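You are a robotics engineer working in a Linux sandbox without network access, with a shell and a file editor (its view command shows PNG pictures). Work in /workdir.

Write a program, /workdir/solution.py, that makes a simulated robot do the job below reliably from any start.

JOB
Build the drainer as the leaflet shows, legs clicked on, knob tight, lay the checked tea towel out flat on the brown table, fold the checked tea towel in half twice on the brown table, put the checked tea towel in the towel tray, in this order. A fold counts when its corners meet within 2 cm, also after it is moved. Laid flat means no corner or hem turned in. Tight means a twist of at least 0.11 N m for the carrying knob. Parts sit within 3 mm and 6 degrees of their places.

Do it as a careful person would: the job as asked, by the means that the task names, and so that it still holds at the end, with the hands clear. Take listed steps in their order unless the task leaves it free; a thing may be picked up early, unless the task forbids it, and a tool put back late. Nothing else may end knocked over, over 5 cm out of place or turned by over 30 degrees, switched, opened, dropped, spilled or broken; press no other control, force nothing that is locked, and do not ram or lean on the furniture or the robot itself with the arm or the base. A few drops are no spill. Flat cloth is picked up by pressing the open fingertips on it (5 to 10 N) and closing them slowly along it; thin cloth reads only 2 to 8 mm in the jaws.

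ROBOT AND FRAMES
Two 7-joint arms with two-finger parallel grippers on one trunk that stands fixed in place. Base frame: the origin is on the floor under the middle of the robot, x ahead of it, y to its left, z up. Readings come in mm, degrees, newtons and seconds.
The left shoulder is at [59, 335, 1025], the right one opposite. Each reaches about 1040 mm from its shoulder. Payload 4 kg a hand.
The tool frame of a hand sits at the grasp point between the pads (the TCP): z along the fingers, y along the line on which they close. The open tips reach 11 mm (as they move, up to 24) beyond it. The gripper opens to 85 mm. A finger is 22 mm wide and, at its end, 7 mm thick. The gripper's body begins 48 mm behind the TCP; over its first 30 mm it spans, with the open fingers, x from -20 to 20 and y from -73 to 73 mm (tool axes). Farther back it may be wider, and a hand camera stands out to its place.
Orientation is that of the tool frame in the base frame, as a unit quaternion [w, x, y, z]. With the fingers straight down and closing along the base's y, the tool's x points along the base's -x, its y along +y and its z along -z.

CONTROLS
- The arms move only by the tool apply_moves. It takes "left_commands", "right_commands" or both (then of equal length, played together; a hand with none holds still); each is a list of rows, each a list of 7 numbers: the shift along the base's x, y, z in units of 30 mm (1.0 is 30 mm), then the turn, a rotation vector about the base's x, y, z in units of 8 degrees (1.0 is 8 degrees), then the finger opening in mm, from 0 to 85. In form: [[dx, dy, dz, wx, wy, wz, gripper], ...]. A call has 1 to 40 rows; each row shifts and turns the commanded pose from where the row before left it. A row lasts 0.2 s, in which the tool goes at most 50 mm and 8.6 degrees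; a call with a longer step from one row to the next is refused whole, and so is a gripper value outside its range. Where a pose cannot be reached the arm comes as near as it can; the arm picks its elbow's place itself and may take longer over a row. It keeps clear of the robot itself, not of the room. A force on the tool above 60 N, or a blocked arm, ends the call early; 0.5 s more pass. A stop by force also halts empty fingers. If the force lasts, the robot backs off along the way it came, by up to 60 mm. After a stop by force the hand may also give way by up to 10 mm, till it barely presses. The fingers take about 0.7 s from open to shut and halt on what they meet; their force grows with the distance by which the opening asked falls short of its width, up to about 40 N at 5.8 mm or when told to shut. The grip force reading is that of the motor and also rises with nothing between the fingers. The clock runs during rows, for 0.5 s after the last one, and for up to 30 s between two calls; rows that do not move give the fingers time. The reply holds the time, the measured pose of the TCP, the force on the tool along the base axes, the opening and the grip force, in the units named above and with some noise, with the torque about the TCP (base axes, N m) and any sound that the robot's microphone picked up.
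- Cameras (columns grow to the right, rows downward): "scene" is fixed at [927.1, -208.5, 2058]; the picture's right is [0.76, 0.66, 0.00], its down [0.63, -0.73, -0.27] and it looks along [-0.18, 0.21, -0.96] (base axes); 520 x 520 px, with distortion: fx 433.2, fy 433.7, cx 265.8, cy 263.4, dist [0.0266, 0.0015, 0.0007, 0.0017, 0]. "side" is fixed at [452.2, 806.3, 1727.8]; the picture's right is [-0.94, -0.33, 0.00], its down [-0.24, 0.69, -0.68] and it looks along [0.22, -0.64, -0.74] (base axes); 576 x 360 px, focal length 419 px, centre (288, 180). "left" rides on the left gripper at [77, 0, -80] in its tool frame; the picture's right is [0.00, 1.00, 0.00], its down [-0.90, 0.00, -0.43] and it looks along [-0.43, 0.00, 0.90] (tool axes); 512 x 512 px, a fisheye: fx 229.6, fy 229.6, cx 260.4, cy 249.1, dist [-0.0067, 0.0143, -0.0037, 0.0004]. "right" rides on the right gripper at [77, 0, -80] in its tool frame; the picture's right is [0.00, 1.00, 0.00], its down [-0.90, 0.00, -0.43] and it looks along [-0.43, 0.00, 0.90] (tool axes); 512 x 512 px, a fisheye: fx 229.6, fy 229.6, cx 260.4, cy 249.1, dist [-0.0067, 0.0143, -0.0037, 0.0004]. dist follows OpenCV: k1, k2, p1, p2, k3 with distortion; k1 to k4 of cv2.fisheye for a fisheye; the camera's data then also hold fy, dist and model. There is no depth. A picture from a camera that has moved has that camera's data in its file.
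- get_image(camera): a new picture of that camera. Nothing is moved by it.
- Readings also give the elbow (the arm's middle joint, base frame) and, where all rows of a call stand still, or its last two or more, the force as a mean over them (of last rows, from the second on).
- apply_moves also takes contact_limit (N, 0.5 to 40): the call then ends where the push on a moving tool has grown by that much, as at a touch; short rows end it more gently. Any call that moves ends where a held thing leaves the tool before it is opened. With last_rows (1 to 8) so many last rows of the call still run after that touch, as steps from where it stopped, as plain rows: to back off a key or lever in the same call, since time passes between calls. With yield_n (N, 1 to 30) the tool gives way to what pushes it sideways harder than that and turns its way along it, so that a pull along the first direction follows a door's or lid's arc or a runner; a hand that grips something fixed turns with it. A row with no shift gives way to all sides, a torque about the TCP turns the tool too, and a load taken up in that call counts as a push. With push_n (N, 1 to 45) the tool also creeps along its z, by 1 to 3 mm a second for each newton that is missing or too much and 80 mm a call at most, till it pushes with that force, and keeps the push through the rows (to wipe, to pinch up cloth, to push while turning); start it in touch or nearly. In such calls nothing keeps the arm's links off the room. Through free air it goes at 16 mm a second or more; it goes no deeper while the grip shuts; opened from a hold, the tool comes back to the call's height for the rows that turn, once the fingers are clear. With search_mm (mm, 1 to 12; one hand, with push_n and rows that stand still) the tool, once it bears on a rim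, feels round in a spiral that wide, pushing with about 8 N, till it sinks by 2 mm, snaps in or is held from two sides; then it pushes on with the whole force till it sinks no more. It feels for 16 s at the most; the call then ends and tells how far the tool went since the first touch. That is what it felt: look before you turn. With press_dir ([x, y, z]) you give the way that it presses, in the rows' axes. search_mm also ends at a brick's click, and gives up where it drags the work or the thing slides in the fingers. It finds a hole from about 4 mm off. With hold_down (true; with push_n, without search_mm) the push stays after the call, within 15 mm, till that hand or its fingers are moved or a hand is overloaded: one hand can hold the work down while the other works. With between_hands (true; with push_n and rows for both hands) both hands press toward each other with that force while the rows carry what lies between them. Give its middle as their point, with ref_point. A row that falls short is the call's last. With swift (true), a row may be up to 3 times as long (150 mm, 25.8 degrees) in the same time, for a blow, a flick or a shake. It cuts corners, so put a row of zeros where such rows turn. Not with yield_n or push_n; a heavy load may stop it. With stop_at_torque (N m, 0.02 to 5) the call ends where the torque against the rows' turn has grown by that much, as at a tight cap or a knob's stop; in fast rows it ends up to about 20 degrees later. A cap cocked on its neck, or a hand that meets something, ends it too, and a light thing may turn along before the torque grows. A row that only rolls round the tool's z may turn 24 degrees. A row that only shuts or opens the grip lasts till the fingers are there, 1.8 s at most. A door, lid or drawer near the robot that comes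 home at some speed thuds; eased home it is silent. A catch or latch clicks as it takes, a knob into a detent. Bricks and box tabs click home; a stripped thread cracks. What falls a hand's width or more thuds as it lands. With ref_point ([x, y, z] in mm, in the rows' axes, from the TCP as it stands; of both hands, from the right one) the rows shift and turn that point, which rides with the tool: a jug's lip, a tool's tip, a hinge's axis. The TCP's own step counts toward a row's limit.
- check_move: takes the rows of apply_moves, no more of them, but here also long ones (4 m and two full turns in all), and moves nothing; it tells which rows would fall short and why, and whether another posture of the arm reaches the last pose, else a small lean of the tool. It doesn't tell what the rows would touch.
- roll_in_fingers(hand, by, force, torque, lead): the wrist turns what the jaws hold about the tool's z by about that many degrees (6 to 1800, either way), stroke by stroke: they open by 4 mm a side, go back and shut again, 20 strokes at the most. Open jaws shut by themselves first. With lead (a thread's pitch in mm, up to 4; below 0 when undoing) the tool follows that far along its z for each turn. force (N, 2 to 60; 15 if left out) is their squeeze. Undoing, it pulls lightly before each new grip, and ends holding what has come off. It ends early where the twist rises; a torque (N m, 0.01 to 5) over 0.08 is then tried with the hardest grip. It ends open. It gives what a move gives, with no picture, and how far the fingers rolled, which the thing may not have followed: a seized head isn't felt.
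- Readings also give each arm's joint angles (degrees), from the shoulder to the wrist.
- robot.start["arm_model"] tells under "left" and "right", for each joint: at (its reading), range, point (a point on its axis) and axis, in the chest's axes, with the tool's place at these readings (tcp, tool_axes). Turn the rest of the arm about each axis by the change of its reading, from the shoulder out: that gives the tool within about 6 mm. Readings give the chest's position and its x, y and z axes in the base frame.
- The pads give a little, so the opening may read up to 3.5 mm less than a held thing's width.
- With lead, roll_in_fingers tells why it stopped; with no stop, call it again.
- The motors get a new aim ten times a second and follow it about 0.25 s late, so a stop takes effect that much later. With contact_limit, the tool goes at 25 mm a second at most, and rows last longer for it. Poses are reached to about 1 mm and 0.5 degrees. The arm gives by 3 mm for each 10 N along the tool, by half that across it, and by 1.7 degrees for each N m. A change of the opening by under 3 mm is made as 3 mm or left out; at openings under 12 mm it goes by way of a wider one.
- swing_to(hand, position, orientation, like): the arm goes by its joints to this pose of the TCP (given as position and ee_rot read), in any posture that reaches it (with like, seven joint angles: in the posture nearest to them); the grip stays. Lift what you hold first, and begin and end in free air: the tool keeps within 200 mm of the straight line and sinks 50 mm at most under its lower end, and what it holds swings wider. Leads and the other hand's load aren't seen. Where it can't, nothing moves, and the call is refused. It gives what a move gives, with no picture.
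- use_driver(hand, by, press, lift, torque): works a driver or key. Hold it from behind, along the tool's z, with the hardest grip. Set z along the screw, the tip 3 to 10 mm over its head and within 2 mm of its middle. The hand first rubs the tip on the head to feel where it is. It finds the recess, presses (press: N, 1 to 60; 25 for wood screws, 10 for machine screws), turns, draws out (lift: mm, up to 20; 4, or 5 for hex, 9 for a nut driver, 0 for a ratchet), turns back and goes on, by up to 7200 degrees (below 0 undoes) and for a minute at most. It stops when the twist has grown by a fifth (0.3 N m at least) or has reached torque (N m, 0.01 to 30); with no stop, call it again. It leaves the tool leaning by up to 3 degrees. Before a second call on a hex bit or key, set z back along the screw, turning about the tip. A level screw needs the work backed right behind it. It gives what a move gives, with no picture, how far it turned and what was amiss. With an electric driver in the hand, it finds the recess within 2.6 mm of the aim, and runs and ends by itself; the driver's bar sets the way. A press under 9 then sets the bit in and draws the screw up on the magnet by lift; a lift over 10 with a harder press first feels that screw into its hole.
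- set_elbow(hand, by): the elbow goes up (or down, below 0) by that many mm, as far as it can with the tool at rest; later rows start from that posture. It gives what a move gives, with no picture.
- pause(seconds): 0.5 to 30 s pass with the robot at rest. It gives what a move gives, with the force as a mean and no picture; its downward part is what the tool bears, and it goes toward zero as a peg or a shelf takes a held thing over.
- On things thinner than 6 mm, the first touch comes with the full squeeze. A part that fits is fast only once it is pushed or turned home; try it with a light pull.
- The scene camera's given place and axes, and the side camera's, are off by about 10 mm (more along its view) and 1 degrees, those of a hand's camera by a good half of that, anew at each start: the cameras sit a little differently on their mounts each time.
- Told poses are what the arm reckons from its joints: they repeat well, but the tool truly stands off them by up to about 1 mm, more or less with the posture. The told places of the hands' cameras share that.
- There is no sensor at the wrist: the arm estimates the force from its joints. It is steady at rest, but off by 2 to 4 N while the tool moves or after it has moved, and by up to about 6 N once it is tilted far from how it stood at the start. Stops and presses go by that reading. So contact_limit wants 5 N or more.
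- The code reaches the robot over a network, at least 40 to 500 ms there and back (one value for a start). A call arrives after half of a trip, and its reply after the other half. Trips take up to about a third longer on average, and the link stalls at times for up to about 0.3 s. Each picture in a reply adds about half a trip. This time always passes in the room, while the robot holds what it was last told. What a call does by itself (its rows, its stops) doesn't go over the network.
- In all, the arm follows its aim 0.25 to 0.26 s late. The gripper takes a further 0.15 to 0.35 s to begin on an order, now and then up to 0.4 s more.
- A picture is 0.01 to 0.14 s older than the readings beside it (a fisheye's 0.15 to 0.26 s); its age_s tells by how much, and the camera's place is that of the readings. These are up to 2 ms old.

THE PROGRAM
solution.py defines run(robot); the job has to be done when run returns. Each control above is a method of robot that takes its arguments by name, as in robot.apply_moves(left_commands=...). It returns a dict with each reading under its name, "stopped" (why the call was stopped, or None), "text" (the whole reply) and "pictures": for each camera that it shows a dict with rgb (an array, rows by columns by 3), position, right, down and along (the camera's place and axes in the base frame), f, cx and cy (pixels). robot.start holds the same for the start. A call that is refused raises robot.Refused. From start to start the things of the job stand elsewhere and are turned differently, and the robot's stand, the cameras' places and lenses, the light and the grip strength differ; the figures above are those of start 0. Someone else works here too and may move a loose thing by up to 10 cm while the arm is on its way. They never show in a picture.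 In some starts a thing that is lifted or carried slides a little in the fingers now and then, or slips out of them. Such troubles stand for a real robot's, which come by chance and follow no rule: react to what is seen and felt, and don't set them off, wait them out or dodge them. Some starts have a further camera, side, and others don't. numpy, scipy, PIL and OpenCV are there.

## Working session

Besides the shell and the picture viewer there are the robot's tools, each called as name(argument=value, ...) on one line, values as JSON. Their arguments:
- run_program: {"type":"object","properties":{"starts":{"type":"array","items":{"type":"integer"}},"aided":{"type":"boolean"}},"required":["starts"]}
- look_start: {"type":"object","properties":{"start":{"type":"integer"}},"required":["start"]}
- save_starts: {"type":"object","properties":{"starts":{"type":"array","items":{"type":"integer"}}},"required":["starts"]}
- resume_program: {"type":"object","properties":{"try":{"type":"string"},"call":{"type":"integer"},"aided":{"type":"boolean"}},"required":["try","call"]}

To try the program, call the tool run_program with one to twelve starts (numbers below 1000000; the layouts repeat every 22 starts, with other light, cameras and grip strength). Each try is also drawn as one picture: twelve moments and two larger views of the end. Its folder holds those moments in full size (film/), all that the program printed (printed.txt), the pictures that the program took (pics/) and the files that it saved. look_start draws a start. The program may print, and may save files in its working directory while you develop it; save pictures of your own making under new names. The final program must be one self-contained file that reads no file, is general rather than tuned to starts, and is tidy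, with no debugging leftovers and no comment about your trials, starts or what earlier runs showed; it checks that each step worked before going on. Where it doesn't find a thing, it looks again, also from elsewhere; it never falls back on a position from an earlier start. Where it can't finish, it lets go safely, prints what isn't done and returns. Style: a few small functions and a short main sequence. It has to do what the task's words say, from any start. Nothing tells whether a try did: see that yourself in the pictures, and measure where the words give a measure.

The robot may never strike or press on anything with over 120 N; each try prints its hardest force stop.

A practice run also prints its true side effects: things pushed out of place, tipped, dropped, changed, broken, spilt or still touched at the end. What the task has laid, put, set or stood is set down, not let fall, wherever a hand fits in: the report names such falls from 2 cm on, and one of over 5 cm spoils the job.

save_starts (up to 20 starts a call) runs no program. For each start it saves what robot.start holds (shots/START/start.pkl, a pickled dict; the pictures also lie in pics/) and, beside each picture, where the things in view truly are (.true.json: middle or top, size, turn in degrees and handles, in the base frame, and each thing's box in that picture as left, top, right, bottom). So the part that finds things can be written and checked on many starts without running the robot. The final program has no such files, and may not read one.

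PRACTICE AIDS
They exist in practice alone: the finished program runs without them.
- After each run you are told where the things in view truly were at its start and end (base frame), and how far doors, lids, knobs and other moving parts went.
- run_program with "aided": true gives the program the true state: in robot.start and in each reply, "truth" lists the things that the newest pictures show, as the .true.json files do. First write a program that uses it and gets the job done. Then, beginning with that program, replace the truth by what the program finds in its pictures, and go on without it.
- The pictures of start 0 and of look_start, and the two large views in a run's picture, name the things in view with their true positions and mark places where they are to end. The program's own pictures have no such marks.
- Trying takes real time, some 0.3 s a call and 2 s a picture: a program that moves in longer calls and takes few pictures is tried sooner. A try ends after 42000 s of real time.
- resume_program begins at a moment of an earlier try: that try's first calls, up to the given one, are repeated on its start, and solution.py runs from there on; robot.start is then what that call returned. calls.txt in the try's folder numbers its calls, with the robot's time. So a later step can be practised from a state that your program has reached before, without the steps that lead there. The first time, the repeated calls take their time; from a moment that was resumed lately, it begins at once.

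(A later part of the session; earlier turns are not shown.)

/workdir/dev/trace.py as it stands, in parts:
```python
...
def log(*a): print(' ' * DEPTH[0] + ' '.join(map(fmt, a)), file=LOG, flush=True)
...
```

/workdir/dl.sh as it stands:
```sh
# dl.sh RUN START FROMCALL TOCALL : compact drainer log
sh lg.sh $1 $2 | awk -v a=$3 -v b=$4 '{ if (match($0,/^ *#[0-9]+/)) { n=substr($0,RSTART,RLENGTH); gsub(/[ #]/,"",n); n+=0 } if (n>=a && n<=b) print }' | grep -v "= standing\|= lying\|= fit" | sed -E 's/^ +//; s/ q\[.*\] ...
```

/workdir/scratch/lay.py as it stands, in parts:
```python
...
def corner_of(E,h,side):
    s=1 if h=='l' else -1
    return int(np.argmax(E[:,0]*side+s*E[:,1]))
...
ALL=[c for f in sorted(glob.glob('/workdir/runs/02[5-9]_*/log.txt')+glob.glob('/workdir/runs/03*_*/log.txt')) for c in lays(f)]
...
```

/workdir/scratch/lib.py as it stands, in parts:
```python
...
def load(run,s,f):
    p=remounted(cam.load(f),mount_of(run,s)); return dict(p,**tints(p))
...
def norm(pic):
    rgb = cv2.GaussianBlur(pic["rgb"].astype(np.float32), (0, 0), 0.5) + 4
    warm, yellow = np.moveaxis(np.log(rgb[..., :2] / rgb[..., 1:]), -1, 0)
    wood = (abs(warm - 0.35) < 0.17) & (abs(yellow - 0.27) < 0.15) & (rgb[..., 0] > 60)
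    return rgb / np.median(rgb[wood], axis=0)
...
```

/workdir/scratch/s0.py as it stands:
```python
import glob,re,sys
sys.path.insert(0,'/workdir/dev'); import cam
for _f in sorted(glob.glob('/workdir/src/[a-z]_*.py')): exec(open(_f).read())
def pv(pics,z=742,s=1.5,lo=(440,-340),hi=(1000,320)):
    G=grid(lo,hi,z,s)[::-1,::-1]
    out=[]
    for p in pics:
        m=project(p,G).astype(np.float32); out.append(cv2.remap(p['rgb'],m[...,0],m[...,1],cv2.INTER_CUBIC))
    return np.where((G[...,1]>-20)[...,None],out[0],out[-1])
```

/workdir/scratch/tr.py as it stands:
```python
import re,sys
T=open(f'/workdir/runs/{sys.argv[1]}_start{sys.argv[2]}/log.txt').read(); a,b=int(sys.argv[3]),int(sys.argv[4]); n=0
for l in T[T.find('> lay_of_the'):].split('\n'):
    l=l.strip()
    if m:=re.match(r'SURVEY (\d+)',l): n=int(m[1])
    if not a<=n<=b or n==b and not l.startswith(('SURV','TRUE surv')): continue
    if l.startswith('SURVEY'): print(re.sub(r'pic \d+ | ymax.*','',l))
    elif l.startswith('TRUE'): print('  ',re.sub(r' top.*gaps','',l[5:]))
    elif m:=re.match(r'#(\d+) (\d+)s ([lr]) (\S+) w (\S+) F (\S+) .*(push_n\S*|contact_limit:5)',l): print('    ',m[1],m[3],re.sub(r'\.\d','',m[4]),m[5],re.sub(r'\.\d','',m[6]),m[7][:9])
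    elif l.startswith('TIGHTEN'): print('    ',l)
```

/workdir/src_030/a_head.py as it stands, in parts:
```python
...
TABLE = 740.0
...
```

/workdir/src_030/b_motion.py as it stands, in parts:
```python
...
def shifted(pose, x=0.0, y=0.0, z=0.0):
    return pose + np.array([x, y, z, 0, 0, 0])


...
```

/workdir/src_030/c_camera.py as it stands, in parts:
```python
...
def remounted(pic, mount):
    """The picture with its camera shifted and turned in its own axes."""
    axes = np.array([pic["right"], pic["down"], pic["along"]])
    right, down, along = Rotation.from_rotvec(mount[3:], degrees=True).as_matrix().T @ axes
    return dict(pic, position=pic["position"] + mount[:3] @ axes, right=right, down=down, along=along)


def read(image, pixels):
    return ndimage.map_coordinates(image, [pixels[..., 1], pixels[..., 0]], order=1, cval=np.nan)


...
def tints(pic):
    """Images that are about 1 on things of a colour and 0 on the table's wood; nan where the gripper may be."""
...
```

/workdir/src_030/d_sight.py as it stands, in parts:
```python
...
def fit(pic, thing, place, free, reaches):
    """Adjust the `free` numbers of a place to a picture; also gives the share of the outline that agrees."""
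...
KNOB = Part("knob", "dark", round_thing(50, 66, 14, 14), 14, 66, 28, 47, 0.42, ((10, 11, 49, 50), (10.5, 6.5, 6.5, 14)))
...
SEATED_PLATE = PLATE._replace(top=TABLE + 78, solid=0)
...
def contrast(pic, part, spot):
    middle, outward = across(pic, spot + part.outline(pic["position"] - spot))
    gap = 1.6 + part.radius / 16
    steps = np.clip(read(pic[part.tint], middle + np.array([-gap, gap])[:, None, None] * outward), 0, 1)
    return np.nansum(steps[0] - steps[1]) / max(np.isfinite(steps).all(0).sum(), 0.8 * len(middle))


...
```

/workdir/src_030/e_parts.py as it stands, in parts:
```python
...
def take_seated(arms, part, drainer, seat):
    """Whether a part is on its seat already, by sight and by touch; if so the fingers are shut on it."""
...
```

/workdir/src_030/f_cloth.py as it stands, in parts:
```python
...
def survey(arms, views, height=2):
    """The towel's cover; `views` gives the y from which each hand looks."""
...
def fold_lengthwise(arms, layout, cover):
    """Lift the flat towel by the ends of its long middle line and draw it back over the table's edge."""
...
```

```bash
cd /workdir; cat scratch/lay.py | head -60
```

```text
import re,glob,numpy as np
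from ast import literal_eval as ev
def lays(f):
    T=open(f).read(); T=T[T.find('> lay_of_the'):]
    if 'TRUE survey' not in T: return
    cur=None; E=None; n=0
    for l in T.split('\n'):
        l=l.strip()
        if m:=re.match(r'SURVEY (\d+).*area (\S+) blunt (\S+)',l): n=int(m[1]); area=float(m[2]); blunt=float(m[3])
        elif m:=re.match(r'TRUE (\w+) (\S+) top',l):
            E=np.array(ev(m[2]),float)
            if cur is not None:
                if m[1]=='survey': cur.update(after=E,area2=area,blunt2=blunt); yield cur; cur=None
                else: cur['ev'].append((m[1],E,dict(pos)))
        elif m:=re.match(r'> lay_by_hem .*> (\S+) (\S+)$',l): cur=dict(f=f,n=n,ahead=float(m[1]),side=int(m[2]),before=E,area=area,ev=[],pin={'l':[],'r':[]},T=[]); pos={}
        elif cur is not None:
            if m:=re.match(r'#(\d+) (\d+)s ([lr]) (\S+) w (\S+)/(\d+) F',l):
                pos[m[3]]=(np.array(ev(m[4])),float(m[5]),int(m[6]))
                if 'push_n:8,press' in l: cur['pin'][m[3]].append([np.array(ev(m[4])),E,float(m[5]),int(m[6]),len(cur['ev'])])
            elif l.startswith('TIGHTEN'): cur['T'].append(l)
def corner_of(E,h,side):
    s=1 if h=='l' else -1
    return int(np.argmax(E[:,0]*side+s*E[:,1]))
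def deficit(E,i):
    d=np.sort(np.linalg.norm(E-E[i],axis=1))[1:]
    return np.array([370,513,632])-d
ALL=[c for f in sorted(glob.glob('/workdir/runs/02[5-9]_*/log.txt')+glob.glob('/workdir/runs/03*_*/log.txt')) for c in lays(f)]
if __name__=='__main__':
  for c in ALL:
    if c['side']==1 and abs(c['ahead'])<12 and c['area']>.7 and c['area2']>.9:
        s=c['f'].split('/')[-2].replace('start','')+':%d'%c['n']
        for h in 'lr':
            i=corner_of(c['before'],h,1); sg=1 if h=='l' else -1
            if not c['pin'][h]: continue
            p,E,w,F,k=c['pin'][h][-1]
            cb=[e for e in c['ev'] if e[0]=='carry_between']
            if len(cb)<3: continue
            rel=lambda e:np.int32((e[1][i]-e[2][h][0]+[0,0,24])*[1,sg,1]).tolist()
            print(s.ljust(12),h,len(c['pin'][h]),'off',np.int32((E[i]-p)[:2]*[1,sg]).tolist(),'w %.1f>%.1f'%(w,cb[1][2][h][1]),'hang',rel(cb[1]),'end',rel(cb[2]),'def',np.int32(deficit(c['after'],i)).tolist(),'***'*int(deficit(c['after'],i)[2]>14))
```

```bash
cd /workdir && cat > scratch/miss.py <<'E'
exec(open('/workdir/scratch/lay.py').read().split("if __name__")[0])
from collections import defaultdict
for side in (1,-1):
  G=defaultdict(list)
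  for c in ALL:
    if c['side']==side and abs(c['ahead'])<12 and c['area']>.7:
        for h in 'lr':
            if not c['pin'][h]: continue
            i=corner_of(c['before'],h,side); sg=1 if h=='l' else -1
            p,E,w,F,k=c['pin'][h][0]; off=(E[i]-p)[:2]*[side,sg]
            if off[0]<0 or off[1]<22 or E[i][2]>750: continue
            res='miss' if w<.8 else 'stall+retry' if len(c['pin'][h])>1 and F<15 else 'retry' if len(c['pin'][h])>1 else 'ok'
            G[h,res].append('%d,%d%s'%(*off,'' if res=='ok' else '(%.1f)'%w))
  for k in sorted(G): print(side,k,len(G[k]),' '.join(G[k]))
E
python3 scratch/miss.py
```

```text
1 ('l', 'miss') 4 10,39(0.0) 10,45(0.0) 7,23(0.0) 13,25(0.0)
1 ('l', 'ok') 36 13,37 20,38 13,36 12,30 15,30 14,33 13,41 14,41 16,37 19,30 10,38 13,39 13,37 8,36 11,37 12,42 13,33 17,28 15,28 12,30 15,37 14,39 12,30 13,38 1,37 8,39 11,39 12,35 13,32 13,33 12,37 12,40 10,37 12,34 16,26 15,35
1 ('l', 'stall+retry') 6 18,39(4.4) 16,36(7.7) 12,32(8.1) 13,38(5.3) 10,39(5.6) 10,37(6.3)
1 ('r', 'miss') 1 4,31(0.0)
1 ('r', 'ok') 32 17,38 15,33 13,39 15,41 18,35 13,36 16,37 15,41 14,35 17,30 17,36 14,35 14,36 16,40 15,38 12,30 14,36 14,33 14,41 16,35 15,38 14,36 19,35 13,31 13,34 15,36 10,23 15,33 15,27 13,28 13,31 15,33
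1 ('r', 'stall+retry') 6 14,37(6.8) 12,39(5.2) 15,32(6.3) 12,35(6.3) 14,38(5.0) 13,37(5.6)
-1 ('l', 'miss') 10 3,31(0.0) 6,52(0.7) 5,31(0.0) 6,28(0.0) 7,28(0.0) 3,46(0.0) 5,31(0.0) 8,31(0.0) 5,32(0.0) 8,34(0.0)
-1 ('l', 'ok') 12 10,30 4,32 7,29 7,28 13,28 10,32 6,46 10,36 7,29 7,36 7,30 6,29
-1 ('l', 'stall+retry') 5 8,34(6.0) 4,36(5.6) 5,54(5.9) 4,59(5.9) 4,37(5.6)
-1 ('r', 'miss') 1 3,137(0.0)
-1 ('r', 'ok') 29 7,30 8,38 7,37 18,24 7,30 6,32 7,32 7,36 6,32 10,32 11,34 12,33 19,22 7,33 9,32 9,30 7,34 8,32 9,32 6,32 2,37 8,31 5,31 6,36 6,39 8,34 8,32 8,32 5,34
-1 ('r', 'stall+retry') 2 10,33(7.6) 7,35(5.0)
```

```bash
cd /workdir && python3 scratch/tr.py 030 222 5 6; cat > scratch/f1.py <<'E'
import re,glob,sys,numpy as np
from ast import literal_eval as ev
for f in sorted(glob.glob('/workdir/runs/0*/log.txt')):
    run=f.split('/')[-2]
    if run[:3]<'024': continue
    T=open(f).read()
    for m in re.finditer(r'> fold_lengthwise(.*?)SURVEY (\d+)[^\n]* sides (\S+) area (\S+)[^\n]*\n(.*?)\n *> ',T,re.S):
        w=re.findall(r'#\d+ \d+s ([lr]) .* w (\S+) F.*push_n:8,press',m[1])
        cb=re.findall(r'#\d+ \d+s ([lr]) .* w (\S+) F',m[1].split('> string_out')[0])[-6:-4]
        g=re.search(r'TRUE survey.*gaps (\S+)',m[5])
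        print(run.replace('_start',':')+':'+m[2],' '.join(a+b for a,b in w),'>',' '.join(a+b.split('/')[0] for a,b in cb),m[3],m[4],sorted(ev(g[1]))[:2] if g else '')
E
python3 scratch/f1.py
```

```text
SURVEY 5 head 0.78 ((876,256),(514,250),(520,-262),(888,-252)) sides (508,362,512,368) area 1.017 blunt 0.32
   survey ((879,257,741),(890,-256,741),(518,-262,741),(514,252,741)) (513,632,372,365,632,514)
     506 l [696,239,765] 3.6/5 [0,-1,9] push_n:8,
     506 r [705,-243,765] 2.4/45 [0,0,8] push_n:8,
   gather ((875,259,741),(875,-257,741),(533,-259,742),(547,255,741)) (516,620,342,328,608,514)
   carry_between ((518,257,741),(534,-259,743),(527,-250,743),(552,263,741)) (516,507,11,34,522,513)
SURVEY 6 head 1.26 ((702,258),(518,254),(536,-258),(714,-254)) sides (512,184,512,178) area 0.514 blunt 0.33
   survey ((518,257,741),(534,-259,743),(527,-250,743),(552,263,741)) (516,507,11,34,522,513)
025:201:4 l2.4/42 r2.4/42 > l2.4 r2.4 (508,186,512,184) 0.507 [2, 6]
025:202:4 l2.4/46 r2.4/46 > l2.4 r2.4 (510,186,512,186) 0.511 [6, 8]
025:203:4 l2.4/38 r2.4/38 > l2.4 r2.4 (506,186,514,184) 0.512 [4, 7]
025:204:4 l2.3/43 r2.3/43 > l2.3 r2.3 (508,184,514,184) 0.511 [4, 6]
025:205:4 l2.5/42 r2.5/40 > l2.5 r2.5 (508,182,512,184) 0.507 [3, 4]
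025:206:8 l2.4/37 r2.0/38 > l2.4 r2.0 (506,188,510,190) 0.514 [6, 6]
025:207:4 l2.5/43 r2.5/43 > l2.5 r2.5 (504,184,516,186) 0.510 [4, 5]
025:208:4 l2.4/39 r2.4/39 > l2.4 r2.4 (514,186,512,182) 0.513 [3, 5]
027:211:4 l2.4/43 r2.4/44 > l2.4 r2.4 (512,182,518,182) 0.512 [5, 6]
028:212:4 l2.4/30 r2.4/31 > l2.4 r2.4 (506,186,516,184) 0.513 [3, 7]
028:214:4 l2.3/42 r2.3/42 > l2.3 r2.3 (510,186,510,184) 0.512 [3, 4]
028:218:4 l2.4/40 r2.4/40 > l2.4 r2.4 (510,188,514,184) 0.516 [3, 10]
028:219:4 l2.4/38 r2.4/39 > l2.4 r2.4 (510,184,514,184) 0.512 [2, 5]
028:220:4 l2.4/46 r2.4/46 > l2.4 r2.4 (508,184,516,184) 0.510 [4, 13]
029:1000:4 l2.4/39 r2.4/38 > l2.4 r2.4 (512,184,514,182) 0.511 
029:1001:6 l2.4/38 r5.1/10 > l2.4 r2.1 (512,182,510,176) 0.512 
029:1002:4 l2.4/45 r2.4/45 > l2.4 r2.4 (512,188,516,184) 0.511 
029:1003:4 l3.7/6 r2.3/36 > l2.3 r2.3 (504,184,510,186) 0.506 
029:1007:4 l2.4/42 r2.4/43 > l2.4 r2.4 (508,184,512,182) 0.508 
029:1008:4 l2.3/38 r2.3/38 > l2.3 r2.3 (506,186,512,186) 0.511 
029:1009:4 l2.4/33 r2.4/33 > l2.4 r2.4 (506,184,514,182) 0.509 
029:1010:12 l2.4/35 r2.4/36 > l2.4 r2.4 (510,178,516,188) 0.514 
029:1011:4 l2.0/40 r2.4/40 > l2.0 r2.4 (512,170,512,184) 0.507 
030:1004:4 l2.3/38 r2.3/38 > l2.3 r2.3 (512,182,514,182) 0.513 [2, 9]
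030:1005:4 l2.3/40 r2.3/40 > l2.3 r2.3 (506,184,514,184) 0.508 [2, 8]
030:1010:4 l2.4/35 r2.4/36 > l2.4 r2.4 (508,188,516,182) 0.512 [6, 6]
030:222:6 l3.6/5 r2.4/45 > l2.0 r2.4 (512,184,512,178) 0.514 [11, 34]
030:225:4 l2.4/41 r2.4/42 > l2.4 r2.4 (510,182,514,184) 0.510 [5, 5]
030:227:6 l2.2/45 r2.2/45 > l2.2 r2.2 (516,186,514,186) 0.513 [6, 7]
```

```bash
cd /workdir && cat scratch/fo.py | head -30; python3 scratch/fo.py | tail -32; cat scratch/t14.py; cat dev/fake.py | head -80
```

```text
import re,glob,numpy as np
from ast import literal_eval as ev
for f in sorted(glob.glob('/workdir/runs/02[5-9]_*/log.txt')+glob.glob('/workdir/runs/03*_*/log.txt')):
    T=open(f).read(); out=[]
    for key in ('< fold_across','< put_in_tray'):
        k=T.find(key)
        if k<0: break
        m=re.search(r'TRUE survey (\S+) top',T[k:]) if 'across' in key else (list(re.finditer(r'TRUE survey (\S+) top',T[:k])) or [None])[-1]
        if m:
            E=np.array(ev(m[1]),float); out.append(str(np.int32(E[:,:2]-E[:,:2].mean(0)).T.tolist()).replace(' ','')+' max %d'%max(np.linalg.norm(a-b) for a in E for b in E))
    if out: print(f.split('/')[-2].replace('start',''),'B' if '(80,115' in T[:300] else 'A',*out)
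025_201 A [[-2,0,2,-1],[4,-2,-7,5]] max 14 [[-1,-2,0,3],[6,-3,-8,5]] max 15
025_202 A [[-1,1,2,-1],[6,-1,-6,1]] max 13 [[-3,-1,2,2],[5,-1,-4,0]] max 11
025_203 A [[0,-1,0,2],[0,3,-2,-2]] max 8 [[0,-3,-2,6],[1,2,-1,-2]] max 11
025_204 A [[-2,0,1,1],[5,-2,-6,3]] max 11 [[0,-3,-2,5],[6,-3,-6,3]] max 13
025_205 A [[-2,0,1,2],[2,0,-2,-1]] max 7 [[-1,-2,-1,6],[3,0,-2,-1]] max 10
025_206 A [[-2,0,0,2],[2,1,-4,0]] max 12 [[-1,-2,-2,6],[2,0,-3,0]] max 12
025_207 A [[-3,1,1,0],[3,0,-5,2]] max 10 [[-2,-2,1,4],[3,-2,-2,1]] max 11
025_208 A [[-1,0,0,0],[3,0,-4,1]] max 12 [[-1,-1,0,3],[2,0,-3,1]] max 9
027_211 A [[-3,2,1,0],[6,-1,-7,2]] max 14
028_212 A [[0,0,1,0],[4,-2,-5,3]] max 11 [[0,-3,-1,5],[4,-2,-4,2]] max 12
028_214 A [[0,-1,0,2],[2,0,-3,0]] max 6 [[-1,-1,-2,6],[4,0,-4,0]] max 10
028_218 A [[-1,1,1,0],[2,0,-4,0]] max 8 [[-2,-1,1,1],[3,0,-3,0]] max 9
028_219 A [[-2,0,1,0],[4,0,-5,2]] max 12 [[-1,-1,1,2],[4,-1,-4,1]] max 9
028_220 A [[-2,0,0,0],[2,3,-4,-1]] max 10 [[-3,-1,1,2],[2,2,-2,-2]] max 8
030_1004 A [[-7,4,5,-1],[6,-2,-2,-1]] max 16 [[-6,0,2,3],[7,-2,-4,-1]] max 14
030_1005 B [[-8,6,6,-5],[0,2,-2,-1]] max 15 [[-6,2,3,0],[1,1,-2,-1]] max 11
030_1010 B [[-6,5,6,-5],[4,0,-3,-1]] max 15 [[-6,2,5,-1],[3,0,-3,-1]] max 14
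030_222 B [[-13,8,21,-16],[-8,1,-12,19]] max 48 [[-30,-13,75,-32],[-56,-46,139,-35]] max 222
030_225 B [[-10,9,9,-8],[4,-1,-3,1]] max 20 [[-8,5,5,-2],[4,-1,-4,1]] max 16
030_227 B [[-8,6,5,-4],[2,2,-2,-2]] max 16 [[-5,3,1,1],[1,2,-2,-2]] max 10
import sys; sys.path.insert(0,'/workdir/dev')
exec(open('/workdir/scratch/s0.py').read())
import fake
V=len(sys.argv)>1
class F(fake.Fake):
    plan=[]
    def apply_moves(s,**k):
        if k.get('contact_limit')==5:
            k={a:(b[:max(1,len(b)*55//100)] if 'commands' in a else b) for a,b in k.items()}; st=super().apply_moves(**k); st['stopped']='touch'; st['text']=''; return st
        st=super().apply_moves(**k)
        return st
def rect(c,size,h):
    d=SPOTS-c; return (np.abs(d@unit(h))<size[0]/2)&(np.abs(d@unit(h+90))<size[1]/2)
seq=[rect((820,-20),(110,300),-5),rect((670,-20),(340,440),3),rect((690,-20),(340,470),3),rect((690,-20),(500,330),3),rect((700,-20),(370,512),2),rect((625,-20),(186,512),0),
     rect((775,-50),(512,186),3),rect((730,-50),(512,186),1),rect((770,-50),(512,186),2),rect((650,-50),(252,186),2),rect((650,-50),(252,186),2),rect((600,-50),(252,186),1),rect((695,-420),(252,186),0)]
cover_seen=lambda *a: seq.pop(0)
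locate=lambda *a,**k:np.array([695,-420,770,0,0,0.])
calibrate=lambda a,h,sl:np.array([695,-420,770,0,0,0.])
fit=lambda pic,th,pl,*a:(np.array(pl,float),1)
R=F(3); A=Arms(R); A.picture=lambda h:None
W=[(2,2),(2,2),(2,5),(2,0.1),(2,2),(5,5),(0.1,2),(0.1,2)]
_g=gather
def gather(arms,poses,opening,force):
    _g(arms,poses,opening,force); w=W.pop(0) if W else (2,2)
    for h,x in zip(HANDS,w):
        if h in poses: arms.reply[h+'_width']=x
    print('gather',{h:np.int32(p).tolist() for h,p in poses.items()},opening,w)
for n in 'open_heap lay_by_hem fetch string_out fold_lengthwise turn_strip jut_out take_end fold_across put_in_tray lay_end pinch'.split():
    def mk(f,n):
        def g(*a):
            r=f(*a); print(n,r); return r
        return g
    globals()[n]=mk(globals()[n],n)
for h in HANDS: A.swing(h,park_pose(h),WRIST_DOWN)
finish_towel(A,np.array([610,358,756,5,0,0.])); clear_hands(A); print(R.st['time'],len(seq))
"""kinematic stand-in robot (pseudo-inverse IK like the real one) to catch errors before a real run"""
import pickle, json, numpy as np, copy, kin
from scipy.spatial.transform import Rotation as Rot
def segdist(a,b,c,d):
    s=np.linspace(0,1,12)[:,None]; return np.linalg.norm((a+(b-a)*s)[:,None]-(c+(d-c)*s)[None],axis=2).min()
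class Fake:
    class Refused(Exception): pass
    def __init__(s,n,q=None,verbose=False):
        s.start=pickle.load(open(f'/workdir/shots/{n}/start.pkl','rb')); s.start['truth']=json.load(open(f'/workdir/shots/{n}/pics/000_scene.true.json'))['things']
        s.st={k:v for k,v in s.start.items() if k!='pictures'}; s.st['pictures']={}; s.verbose=verbose
        s.q={h:np.array(q[h] if q else s.start[h+'_joint angles'],float) for h in ('left','right')}; s.read(); s.start.update({k:v for k,v in s.st.items() if k!='pictures'}); s.n=0
    def read(s):
        for h,q in s.q.items():
            p,T,J,P=kin.fk(h,q); r=Rot.from_matrix(T).as_quat()
            s.st.update({h+'_position':list(p),h+'_ee_rot':[r[3],*r[:3]],h+'_joint angles':list(q),h+'_elbow':list(P[3]),h+'_finger_force':35})
    def apply_moves(s,**k):
        st=s.st=copy.deepcopy(s.st); m=3 if k.get('swift') else 1; s.n+=1
        hs=[h for h in s.q if k.get(h+'_commands')]; n=len(k[hs[0]+'_commands']); assert n<=40
        goal={h:kin.fk(h,s.q[h])[:2] for h in hs}; note={}
        def worst(key,v): note[key]=max(note.get(key,-1e9),round(float(v)))
        for i in range(n):
            for h in hs:
                r=np.array(k[h+'_commands'][i]); w=r[3:6]*8; p,T=goal[h]
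                pure=np.linalg.norm(r[:3])<1e-6 and np.linalg.norm(np.cross(w,T[:,2]))<0.3
                assert np.linalg.norm(r[:3])*30<=50*m and np.linalg.norm(w)<=max(8.6*m,24*pure) and 0<=r[6]<=85,(h,r)
                q0=s.q[h]
                for _ in range(2):
                    p=p+r[:3]*15; T=Rot.from_rotvec(w/2,degrees=True).as_matrix()@T; s.q[h]=kin.step(h,s.q[h],p,T,n=2)
                goal[h]=p,T; tcp,R,J,P=kin.fk(h,s.q[h]); e=np.linalg.norm(tcp-p); d=np.linalg.norm(P[5]-P[1]); q=s.q[h]
                if e>2: worst(h+' MISS',e)
                if d>722: worst(h+' far',d)
                for j in np.flatnonzero((q<kin.LO+6)|(q>kin.HI-6)): worst(h+' lim%d'%(j+1),abs(q[j]))
                if np.abs(q-q0).max()>25: worst(h+' fast',np.abs(q-q0).max())
                if h=='left' and P[3][1]>600: worst('left ELBOW y',P[3][1])
                for t in np.linspace(0,1,6):
                    x=P[3]+(P[5]-P[3])*t
                    if x[0]>450 and x[2]<830 or h=='left' and x[0]>470 and x[1]>190 and x[2]<960: worst(h+' LOW',-x[2])
                st[h+'_width']=max(r[6],2)
            L,R=(kin.fk(h,s.q[h]) for h in s.q); d=min(segdist(a,b,c,e) for a,b in ((L[3][3],L[3][5]),(L[3][5],L[3][6])) for c,e in ((R[3][3],R[3][5]),(R[3][5],R[3][6])))
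            if d<170: worst('ARMS',-d)
        s.read(); st['time']+=n*.2+.8; st['text']=''; st['stopped']=None
        if note or s.verbose: print('#%d'%s.n,*(f"{h[0]} {np.int32(st[h+'_position']).tolist()} q{np.int32(s.q[h]).tolist()} e{np.int32(st[h+'_elbow']).tolist()}".replace(', ',',') for h in hs),note or '')
        return st
    def pause(s,**k): s.st['time']+=1; return s.st
    def get_image(s,camera): return dict(pictures={camera:s.start['pictures'].get(camera)},truth=[],stopped=None,text='')
    def set_elbow(s,hand,by):
        q=s.q[hand]; p,T,J,P=kin.fk(hand,q); z1=P[3][2]+by
        for _ in range(200):
            P=kin.fk(hand,q); v=np.linalg.svd(P[2])[2][-1]; z=P[3][3][2]
            best=min((kin.step(hand,q+sg*v*2,p,T,n=2) for sg in (1,-1)),key=lambda x:abs(kin.fk(hand,x)[3][3][2]-z1))
            if abs(kin.fk(hand,best)[3][3][2]-z1)>=abs(z-z1)-.02: break
            q=best
        s.q[hand]=q; s.st=copy.deepcopy(s.st); s.read(); s.st['text']=''; s.st['stopped']=None
        if s.verbose: print('elbow',hand,np.int32(q),np.int32(s.st[hand+'_elbow']))
        return s.st
    def swing_to(s,hand,position,orientation,like):
        T=Rot.from_quat(np.roll(orientation,-1)).as_matrix(); p=np.array(position); q=np.array(like,float)
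        for i in range(80):
            F=kin.fk(hand,q); e=np.r_[(p-F[0])/1000,Rot.from_matrix(T@F[1].T).as_rotvec()]; J=F[2]; Ji=J.T@np.linalg.inv(J@J.T+1e-4*np.eye(6))
            d=np.degrees(Ji@e)+(i<70)*.3*(np.eye(7)-np.linalg.pinv(J)@J)@(like-q); q=np.clip(q+d/max(1,np.abs(d).max()/15),kin.LO,kin.HI)
        path=np.array([kin.fk(hand,s.q[hand]+(q-s.q[hand])*t)[0] for t in np.linspace(0,1,21)]); dev=np.linalg.norm(np.cross(path-path[0],(p-path[0])/np.linalg.norm(p-path[0])),axis=1).max()
        s.q[hand]=q; s.st=copy.deepcopy(s.st); s.read(); s.st['text']=''; s.st['stopped']=None; s.st['time']+=3
        if s.verbose or dev>190: print('swing',hand,np.int32(q),np.int32(s.st[hand+'_elbow']),'off line',int(dev),'sink',int(min(path[0,2],p[2])-path[:,2].min()))
        return s.st
```

```bash
cd /workdir && cat > scratch/f2.py <<'E'
import re,glob,sys,numpy as np
from ast import literal_eval as ev
for f in sorted(glob.glob('/workdir/runs/0*/log.txt')):
    run=f.split('/')[-2]
    if run[:3]<'025': continue
    T=open(f).read()
    for m in re.finditer(r'> fold_lengthwise(.*?)SURVEY (\d+)[^\n]* sides (\S+) area (\S+)[^\n]*\n(.*?)\n *> ',T,re.S):
        P={a:np.array(ev(b)) for a,b in re.findall(r'#\d+ \d+s ([lr]) (\S+) w \S+ F.*push_n:8,press',m[1])}
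        g=re.search(r'TRUE gather (\S+)',m[1]); s=re.search(r'TRUE survey (\S+)',m[5])
        if not g: continue
        E=np.array(ev(g[1]),float); S=np.array(ev(s[1]),float); v=P['l']-P['r']; v/=np.linalg.norm(v); u=np.array([v[1],-v[0],0]); out=[]
        for h,sg in (('l',1),('r',-1)):
            idx=np.argsort(-sg*E[:,1])[:2]; idx=idx[np.argsort(E[idx,0])]
            a=(E[idx]-P[h])@u; out.append('%s near %d far %d asym %d -> top short by %d'%(h,-a[0],a[1],a.sum(),(S[idx[0]]-S[idx[1]])@u))
        print(run.replace('_start',':'),*out,sep=' | ')
E
python3 scratch/f2.py
```

```text
025:201 | l near 169 far 168 asym 0 -> top short by 0 | r near 169 far 167 asym -1 -> top short by -5
025:202 | l near 169 far 168 asym 0 -> top short by -6 | r near 169 far 166 asym -2 -> top short by -6
025:203 | l near 169 far 169 asym 0 -> top short by -4 | r near 169 far 168 asym 0 -> top short by -5
025:204 | l near 169 far 168 asym -1 -> top short by -3 | r near 168 far 169 asym 1 -> top short by -2
025:205 | l near 170 far 169 asym 0 -> top short by -4 | r near 167 far 168 asym 0 -> top short by -2
025:206 | l near 168 far 169 asym 1 -> top short by -3 | r near 169 far 168 asym -1 -> top short by -5
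025:207 | l near 169 far 169 asym 0 -> top short by -2 | r near 170 far 169 asym -1 -> top short by -5
025:208 | l near 167 far 168 asym 0 -> top short by -1 | r near 168 far 166 asym -1 -> top short by -4
027:211 | l near 171 far 168 asym -2 -> top short by -4 | r near 167 far 168 asym 1 -> top short by -4
028:212 | l near 169 far 169 asym 0 -> top short by -1 | r near 168 far 167 asym 0 -> top short by -2
028:214 | l near 168 far 166 asym -1 -> top short by -2 | r near 168 far 168 asym 0 -> top short by -3
028:218 | l near 172 far 169 asym -2 -> top short by -2 | r near 167 far 168 asym 0 -> top short by -3
028:219 | l near 170 far 167 asym -2 -> top short by -1 | r near 169 far 168 asym -1 -> top short by -5
028:220 | l near 169 far 168 asym 0 -> top short by -4 | r near 168 far 168 asym 0 -> top short by -3
030:1004 | l near 172 far 169 asym -3 -> top short by -7 | r near 167 far 169 asym 1 -> top short by -2
030:1005 | l near 168 far 168 asym 0 -> top short by -2 | r near 169 far 167 asym -1 -> top short by -6
030:1010 | l near 172 far 166 asym -5 -> top short by -5 | r near 167 far 168 asym 0 -> top short by -5
030:222 | l near 148 far 179 asym 30 -> top short by 34 | r near 173 far 168 asym -4 -> top short by -6
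030:225 | l near 169 far 167 asym -1 -> top short by -5 | r near 167 far 167 asym 0 -> top short by -1
030:227 | l near 172 far 169 asym -2 -> top short by -5 | r near 171 far 169 asym -1 -> top short by -6
```

```bash
cd /workdir && cat > scratch/kz.py <<'E'
exec(open('/workdir/scratch/s0.py').read())
from ast import literal_eval as ev
for f in sorted(glob.glob('/workdir/runs/029_*/log.txt')+glob.glob('/workdir/runs/030_*/log.txt')):
    d=f.rsplit('/',1)[0]; T=open(f).read()
    m=re.search(r'> carry_over  \(knob.*?pic (\d+) left\n *= fit plate (\S+)',T,re.S)
    if not m: continue
    fs=sorted((x for x in glob.glob(d+'/pics/*.png') if '/000_' not in x),key=lambda x:int(x.split('/')[-1].split('_')[0]))
    mount=np.array(ev(re.search(r'= fit_mount \((\[\S+?\])',T)[1]))
    def P(i):
        p=remounted(cam.load(fs[i-1]),mount); return dict(p,**tints(p))
    p=P(int(m[1])); pl=np.array(ev(m[2])); out=[]
    for dz in (0,-7,5):
        r,s=fit(p,SEATED_PLATE,shifted(pl,z=dz),[0,1,2,3],(8,4,2)); out.append('%.1f/%.2f'%(r[2],s))
    c=re.search(r'> put_on  cup.*?> take_seated.*?pic (\d+) left',T,re.S)
    if c:
        p=P(int(c[1])); out.append('knob contrast %.2f / at 100: %.2f'%tuple(contrast(p,KNOB,np.r_[pl[:2],TABLE+z]) for z in (92,100)))
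    c=re.search(r'> put_on  knob.*?> take_seated.*?pic (\d+) left',T,re.S); out.append('empty %.2f'%contrast(P(int(c[1])),KNOB,np.r_[pl[:2],TABLE+100]))
    print(d.split('/')[-1],*out)
E
python3 scratch/kz.py
```

```text
030_start1001 820.1/0.72 820.1/0.72 820.1/0.72 empty -0.09
030_start1004 819.4/0.72 819.4/0.72 819.4/0.72 knob contrast 0.69 / at 100: 0.47 empty -0.10
030_start1005 819.3/0.72 819.2/0.72 819.3/0.72 knob contrast 0.56 / at 100: 0.47 empty -0.10
030_start1006 819.5/0.72 819.5/0.72 819.5/0.72 empty -0.04
030_start1010 819.7/0.75 819.6/0.75 819.7/0.75 knob contrast 0.69 / at 100: 0.46 empty -0.06
030_start222 819.0/0.72 819.0/0.72 819.0/0.72 knob contrast 0.69 / at 100: 0.63 empty -0.09
030_start223 818.7/0.69 818.6/0.69 818.7/0.69 knob contrast 0.74 / at 100: 0.70 empty -0.05
```

```bash
cd /workdir && sh cl.sh 030 224 | cut -c1-200; python3 scratch/sv.py 030 224:3,4,5,6,7,8 228:5,6,7,8,9,10
```

```text
S1 (271,118,279,97) a0.183 b0.35 top797 g(157,51,199,181,337,149) |open l(786,107) r(776,-21) str437 
S2 (508,326,490,328) a0.879 b0.36 top759 g(513,577,281,321,588,486) |hem1/1 l(803,201) r(801,-234) T(5.3,6),(5.3,5)>(2.0,48),(0.7,47) r(797,-229) str423 
S3 (508,370,506,368) a1.016 b0.32 top748 g(512,631,371,375,634,510) !!FORCED tuck |hem-90/-1 l(863,203) r(557,178) 
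S4 (305,212,188,135) a0.279 b0.40 top809 g(186,58,233,226,150,239) |hem-11/-1 l(680,-14) r(672,-135) str123 
S5 (453,164,442,149) a0.449 b0.41 top780 g(163,329,268,85,247,393) 
S6 (455,164,442,149) a0.448 b0.41 top780 g(163,329,268,85,247,393) |hem84/-1 l(521,-80) r(883,-116) T(2.0,47),(5.3,5)>(2.0,48),(3.3,47) r(876,-114) str359 
S7 (485,164,436,122) a0.403 b0.34 top780 g(427,427,5,66,484,485) |hem-1/1 l(624,158) r(596,-265) str419 
S8 (502,360,504,364) a1.010 b0.36 top751 g(506,627,362,361,618,508) |hem-0/-1 l(528,178) r(521,-248) str414 
S9 (510,272,500,272) a0.782 b0.33 top752 g(493,590,285,273,534,484) |hem2/1 l(753,213) r(752,-226) T(2.3,47),(5.6,7)>(2.3,48),(0.0,38) r(749,-220) str439 
S10 (481,369,507,376) a1.009 b0.32 top758 g(510,633,371,368,610,490) |hem4/-1 l(524,176) r(551,-258) str420 
S11 (480,288,478,288) a0.779 b0.37 top757 g(498,597,302,273,536,481) |hem0/1 l(769,208) r(758,-221) r(756,-177) str371 
S12 (464,366,492,374) a0.988 b0.34 top759 g(493,618,367,341,562,454) |hem1/-1 l(525,164) r(533,-265) l(530,139) str403 
S13 (468,274,502,308) a0.790 b0.37 top752 g(498,594,290,276,524,469) |hem1/1 l(755,222) r(779,-183) r(772,-135) str358 
S14 (404,370,468,371) a0.874 b0.32 top758 g(441,587,371,351,482,360) |hem2/-1 l(523,157) r(541,-248) r(543,-193) str339 
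S15 (434,294,436,280) a0.693 b0.44 top758 g(378,488,304,244,480,423) |hem-0/1 l(772,149) r(763,-217) !!TimeoutError: cap
```

View /workdir/v/m.png

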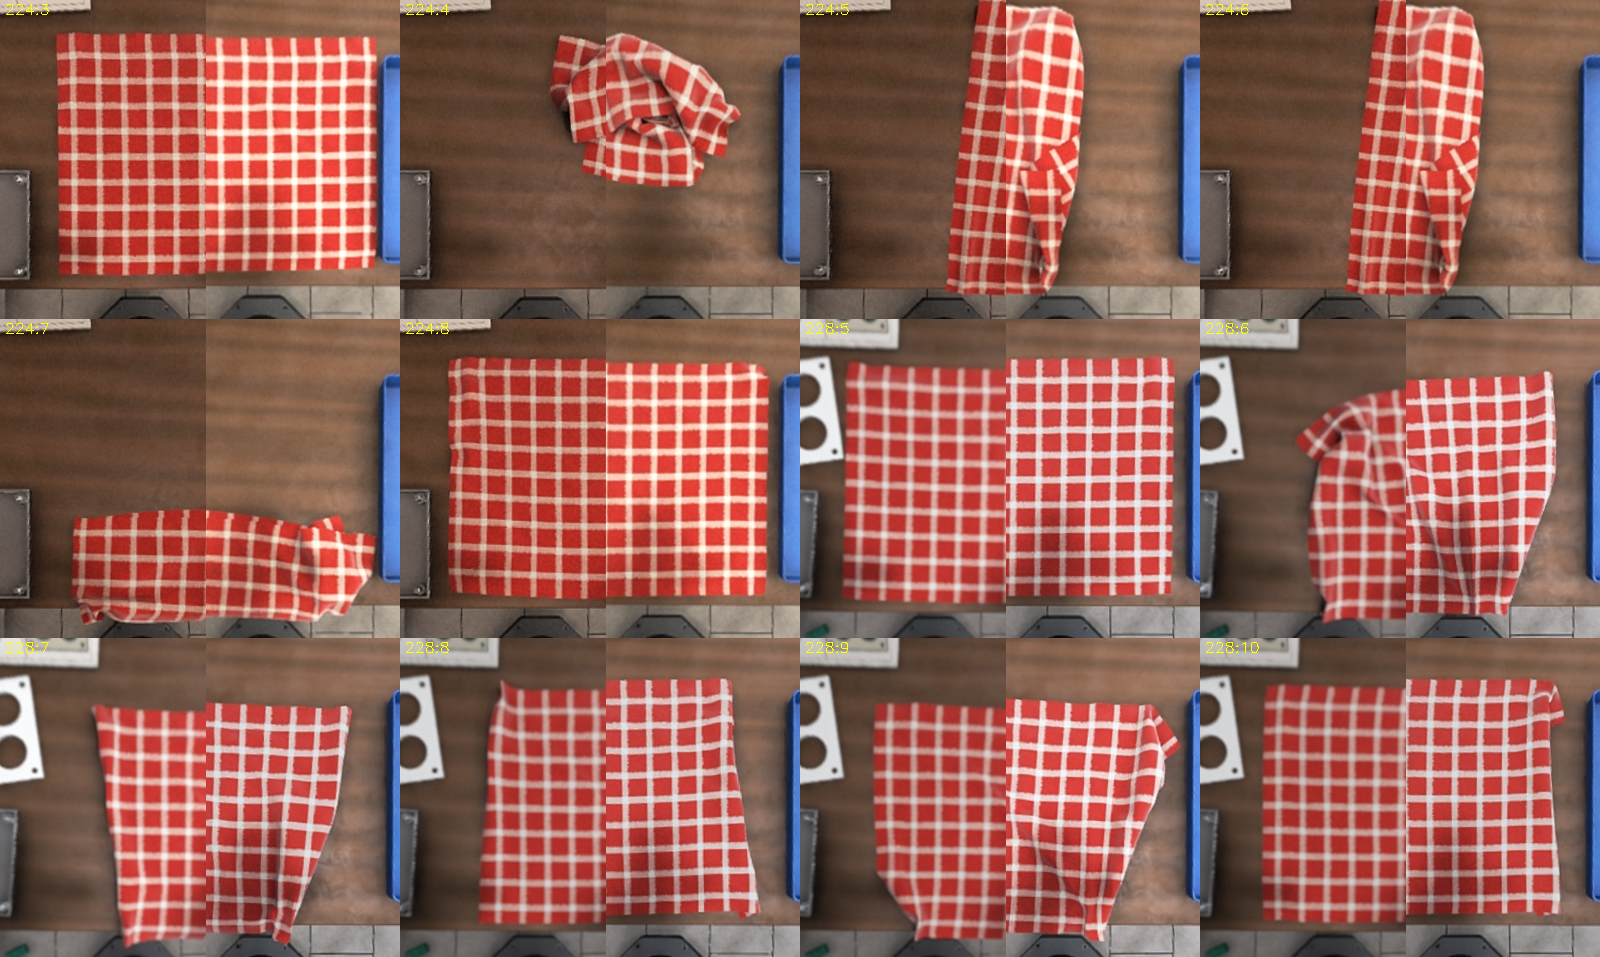

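```bash
cd /workdir && awk '/FORCED tuck/{f=1} f{print; n++} n>26{exit}' runs/030_start224/log.txt | grep -v " pic " | sed -E 's/^ +//; s/\(left joints allow[^)]*\)?//; s/\.[0-9]([],])/\1/g' | cut -c1-250; python3 scratch/tr.py 030 228 5 8
```

```text
FORCED tuck
> lay_by_hem   <198000> -89.67 -1 
> pinch  {left:[870,194,745,126,18,-25],right:[552,184,742,-269,-0,12]} [708,-41] 32 98.16 
#119 232s l [862,203,789] w 32.3/0 F [-1,-1,-0] q[2,74,13,31,-43,61,69] e316   
#119 232s r [552,178,788] w 32.3/0 F [-1,-0,-1] q[60,69,54,51,-63,74,-106] e9   
#120 234s l [862,203,768] w 32.3/0 F [-1,-1,-1] q[2,76,12,31,-43,59,70] e316 {contact_limit:8}  
#120 234s r [551,178,767] w 32.3/0 F [-0,0,-0] q[60,71,53,52,-63,71,-105] e12 {contact_limit:8}  
#121 239s l [863,203,766] w 1.7/48 F [-4,0,8] q[2,76,12,30,-43,59,71] e318 {push_n:8,press_dir:(0,0,-1)}  
#121 239s r [557,178,767] w 2.0/48 F [5,-1,8] q[60,71,53,52,-63,70,-105] e12 {push_n:8,press_dir:(0,0,-1)}  
#122 240s l [860,203,774] w 1.7/48 F [-5,-1,-2] q[2,75,12,30,-42,61,69] e317   
#122 240s r [554,177,779] w 2.0/48 F [4,-0,-1] q[60,70,53,52,-62,72,-105] e11   
TRUE gather ((866,217,758),(900,-287,741),(528,-292,742),(541,214,750)) top 772 open 0.96 gaps (505,611,372,325,616,506)
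< pinch True
> draw_over_table   {left:35.75,right:0.00} ((400,430,55),(380,380,52),(300,340,42),(100,130,25),(5,35,15),(-65,10,0)) 313.12 
#124 241s l [860,202,834] w 1.7/48 F [-5,-1,-2] q[2,72,13,28,-40,66,66] e317   
#124 241s r [554,177,839] w 2.0/48 F [4,-0,-3] q[59,66,54,49,-59,77,-109] e-1   
#125 244s l [813,169,977] w 0.0/37 F [-1,-0,-1] q[18,50,27,50,-38,58,25] e232  stopped in row 8 (left hand): the held thing left the tool; the commanded pose is now the measured one 
#125 244s r [630,34,977] w 2.0/48 F [0,-0,-1] q[57,51,60,59,-46,73,-60] e-56  stopped in row 8 (left hand): the held thing left the tool; the commanded pose is now the measured one 
TRUE carry_between ((765,200,741),(899,-265,741),(525,-276,742),(613,54,934)) top 967 open 0.7 gaps (483,533,374,285,469,391)
> string_out   
#127 248s l [516,399,1020] w 85.1/0 F [-1,-1,-2] q[21,17,42,95,-17,62,25] e287   
#128 255s r [741,-193,779] w 2.0/48 F [-0,-0,-0] q[29,63,41,62,-42,55,11] e-150   (right joints allow a turn about the tool's z of: [190, -210])
#129 256s r [741,-193,778] w 39.9/0 F [-0,-0,-1] q[29,63,41,62,-42,55,11] e-149   (right joints allow a turn about the tool's z of: [190, -210])
#130 258s r [740,-194,848] w 39.9/0 F [-0,0,-1] q[29,58,42,59,-39,62,8] e-158   (right joints allow a turn about the tool's z of: [190, -210])
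#131 261s l [550,127,1019] w 85.1/0 F [0,-1,-0] q[47,27,37,80,-14,67,-10] e188   
SURVEY 5 head -0.72 ((896,228),(522,236),(518,-276),(886,-280)) sides (508,374,512,368) area 1.025 blunt 0.32
   survey ((892,229,743),(888,-280,741),(517,-278,744),(519,236,741)) (509,630,371,373,634,514)
     167 l [526,205,766] 2.4/39 [0,1,7] push_n:8,
     167 r [520,-140,766] 0.0/31 [-2,-1,7] push_n:8,
   gather ((892,237,741),(879,-275,741),(505,-262,744),(518,212,741)) (512,631,374,374,606,474)
     175 r [527,-25,767] 1.6/39 [-1,3,8] push_n:8,
   gather ((886,233,741),(854,-275,741),(481,-232,743),(518,210,741)) (509,616,375,368,590,443)
   carry_between ((723,129,836),(754,-197,741),(765,-113,943),(754,96,1128)) (340,267,219,295,485,279)
     182 l [742,102,1169] 2.4/38 [-1,-1,0] contact_l
     182 r [742,-129,1169] 1.6/39 [-1,1,-1] contact_l
     183 l [741,106,1168] 2.4/39 [-0,-0,1] contact_l
     183 r [743,-133,1168] 1.6/38 [-1,-0,0] contact_l
   carry_between ((892,173,865),(913,-189,741),(919,-126,954),(902,102,1149)) (383,313,222,292,501,300)
   carry_between ((772,155,741),(783,-250,742),(590,-65,741),(497,93,741)) (405,285,267,281,446,183)
SURVEY 6 head 3.09 ((778,152),(482,106),(482,-176),(868,-238)) sides (400,299,282,390) area 0.679 blunt 0.33
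   survey ((772,155,741),(783,-250,742),(590,-65,741),(497,93,741)) (405,285,267,281,446,183)
     199 l [506,67,767] 2.4/39 [0,0,7] push_n:8,
     199 r [505,-151,767] 2.4/39 [-0,2,7] push_n:8,
   gather ((772,155,741),(777,-252,742),(583,-65,741),(510,76,741)) (407,290,269,273,422,158)
   carry_between ((777,151,826),(785,-177,780),(679,-114,993),(732,88,1097)) (331,328,246,281,416,233)
     206 l [741,94,1168] 2.4/39 [-1,-1,-0] contact_l
     206 r [742,-123,1169] 2.4/39 [-2,0,0] contact_l
     207 l [740,95,1168] 2.4/39 [-1,-1,0] contact_l
     207 r [743,-123,1169] 2.4/38 [-1,0,0] contact_l
   carry_between ((922,154,855),(930,-176,804),(846,-159,1008),(882,84,1122)) (334,356,221,278,413,270)
   carry_between ((853,148,741),(760,-230,741),(554,-34,741),(512,50,746)) (389,350,284,354,374,94)
SURVEY 7 head -2.41 ((860,152),(476,104),(468,-146),(838,-240)) sides (392,386,250,381) area 0.654 blunt 0.30
   survey ((853,148,741),(760,-230,741),(554,-33,741),(512,50,744)) (389,349,285,354,374,93)
     223 l [837,116,767] 2.0/38 [-1,-4,7] push_n:8,
     223 r [826,-204,768] 5.6/6 [-2,2,8] push_n:8,
     TIGHTEN {left:(2.00,38.60),right:(5.60,5.60)} {left:(2.00,38.70),right:(2.00,37.20)}
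   gather ((855,133,741),(767,-218,741),(551,-36,741),(512,50,743)) (361,347,282,352,369,94)
   carry_between ((665,149,1123),(655,-190,1057),(601,-191,773),(595,156,814)) (345,492,289,316,427,349)
     231 l [628,143,1171] 2.0/38 [-0,-1,0] contact_l
     231 r [627,-170,1172] 2.0/38 [-2,2,-0] contact_l
     232 l [628,144,1172] 2.0/38 [-0,-2,0] contact_l
     232 r [628,-169,1172] 2.0/38 [-1,2,-0] contact_l
   carry_between ((476,154,1121),(471,-187,1054),(396,-208,778),(411,163,817)) (347,505,286,311,426,373)
   carry_between ((875,124,742),(807,-200,742),(502,-229,741),(508,151,741)) (331,513,306,367,461,380)
     238 l [864,140,769] 2.0/38 [-1,1,3] push_n:7,
     238 r [864,-169,771] 2.0/37 [-2,-0,3] push_n:7,
     239 l [864,160,766] 44.0/0 [-0,0,2] push_n:7,
     239 r [864,-189,767] 44.4/0 [-2,0,-0] push_n:7,
SURVEY 8 head -0.28 ((894,146),(514,180),(516,-248),(876,-214)) sides (360,381,428,361) area 0.790 blunt 0.32
   survey ((875,123,744),(803,-218,742),(506,-230,741),(510,150,741)) (348,510,297,366,470,380)
```

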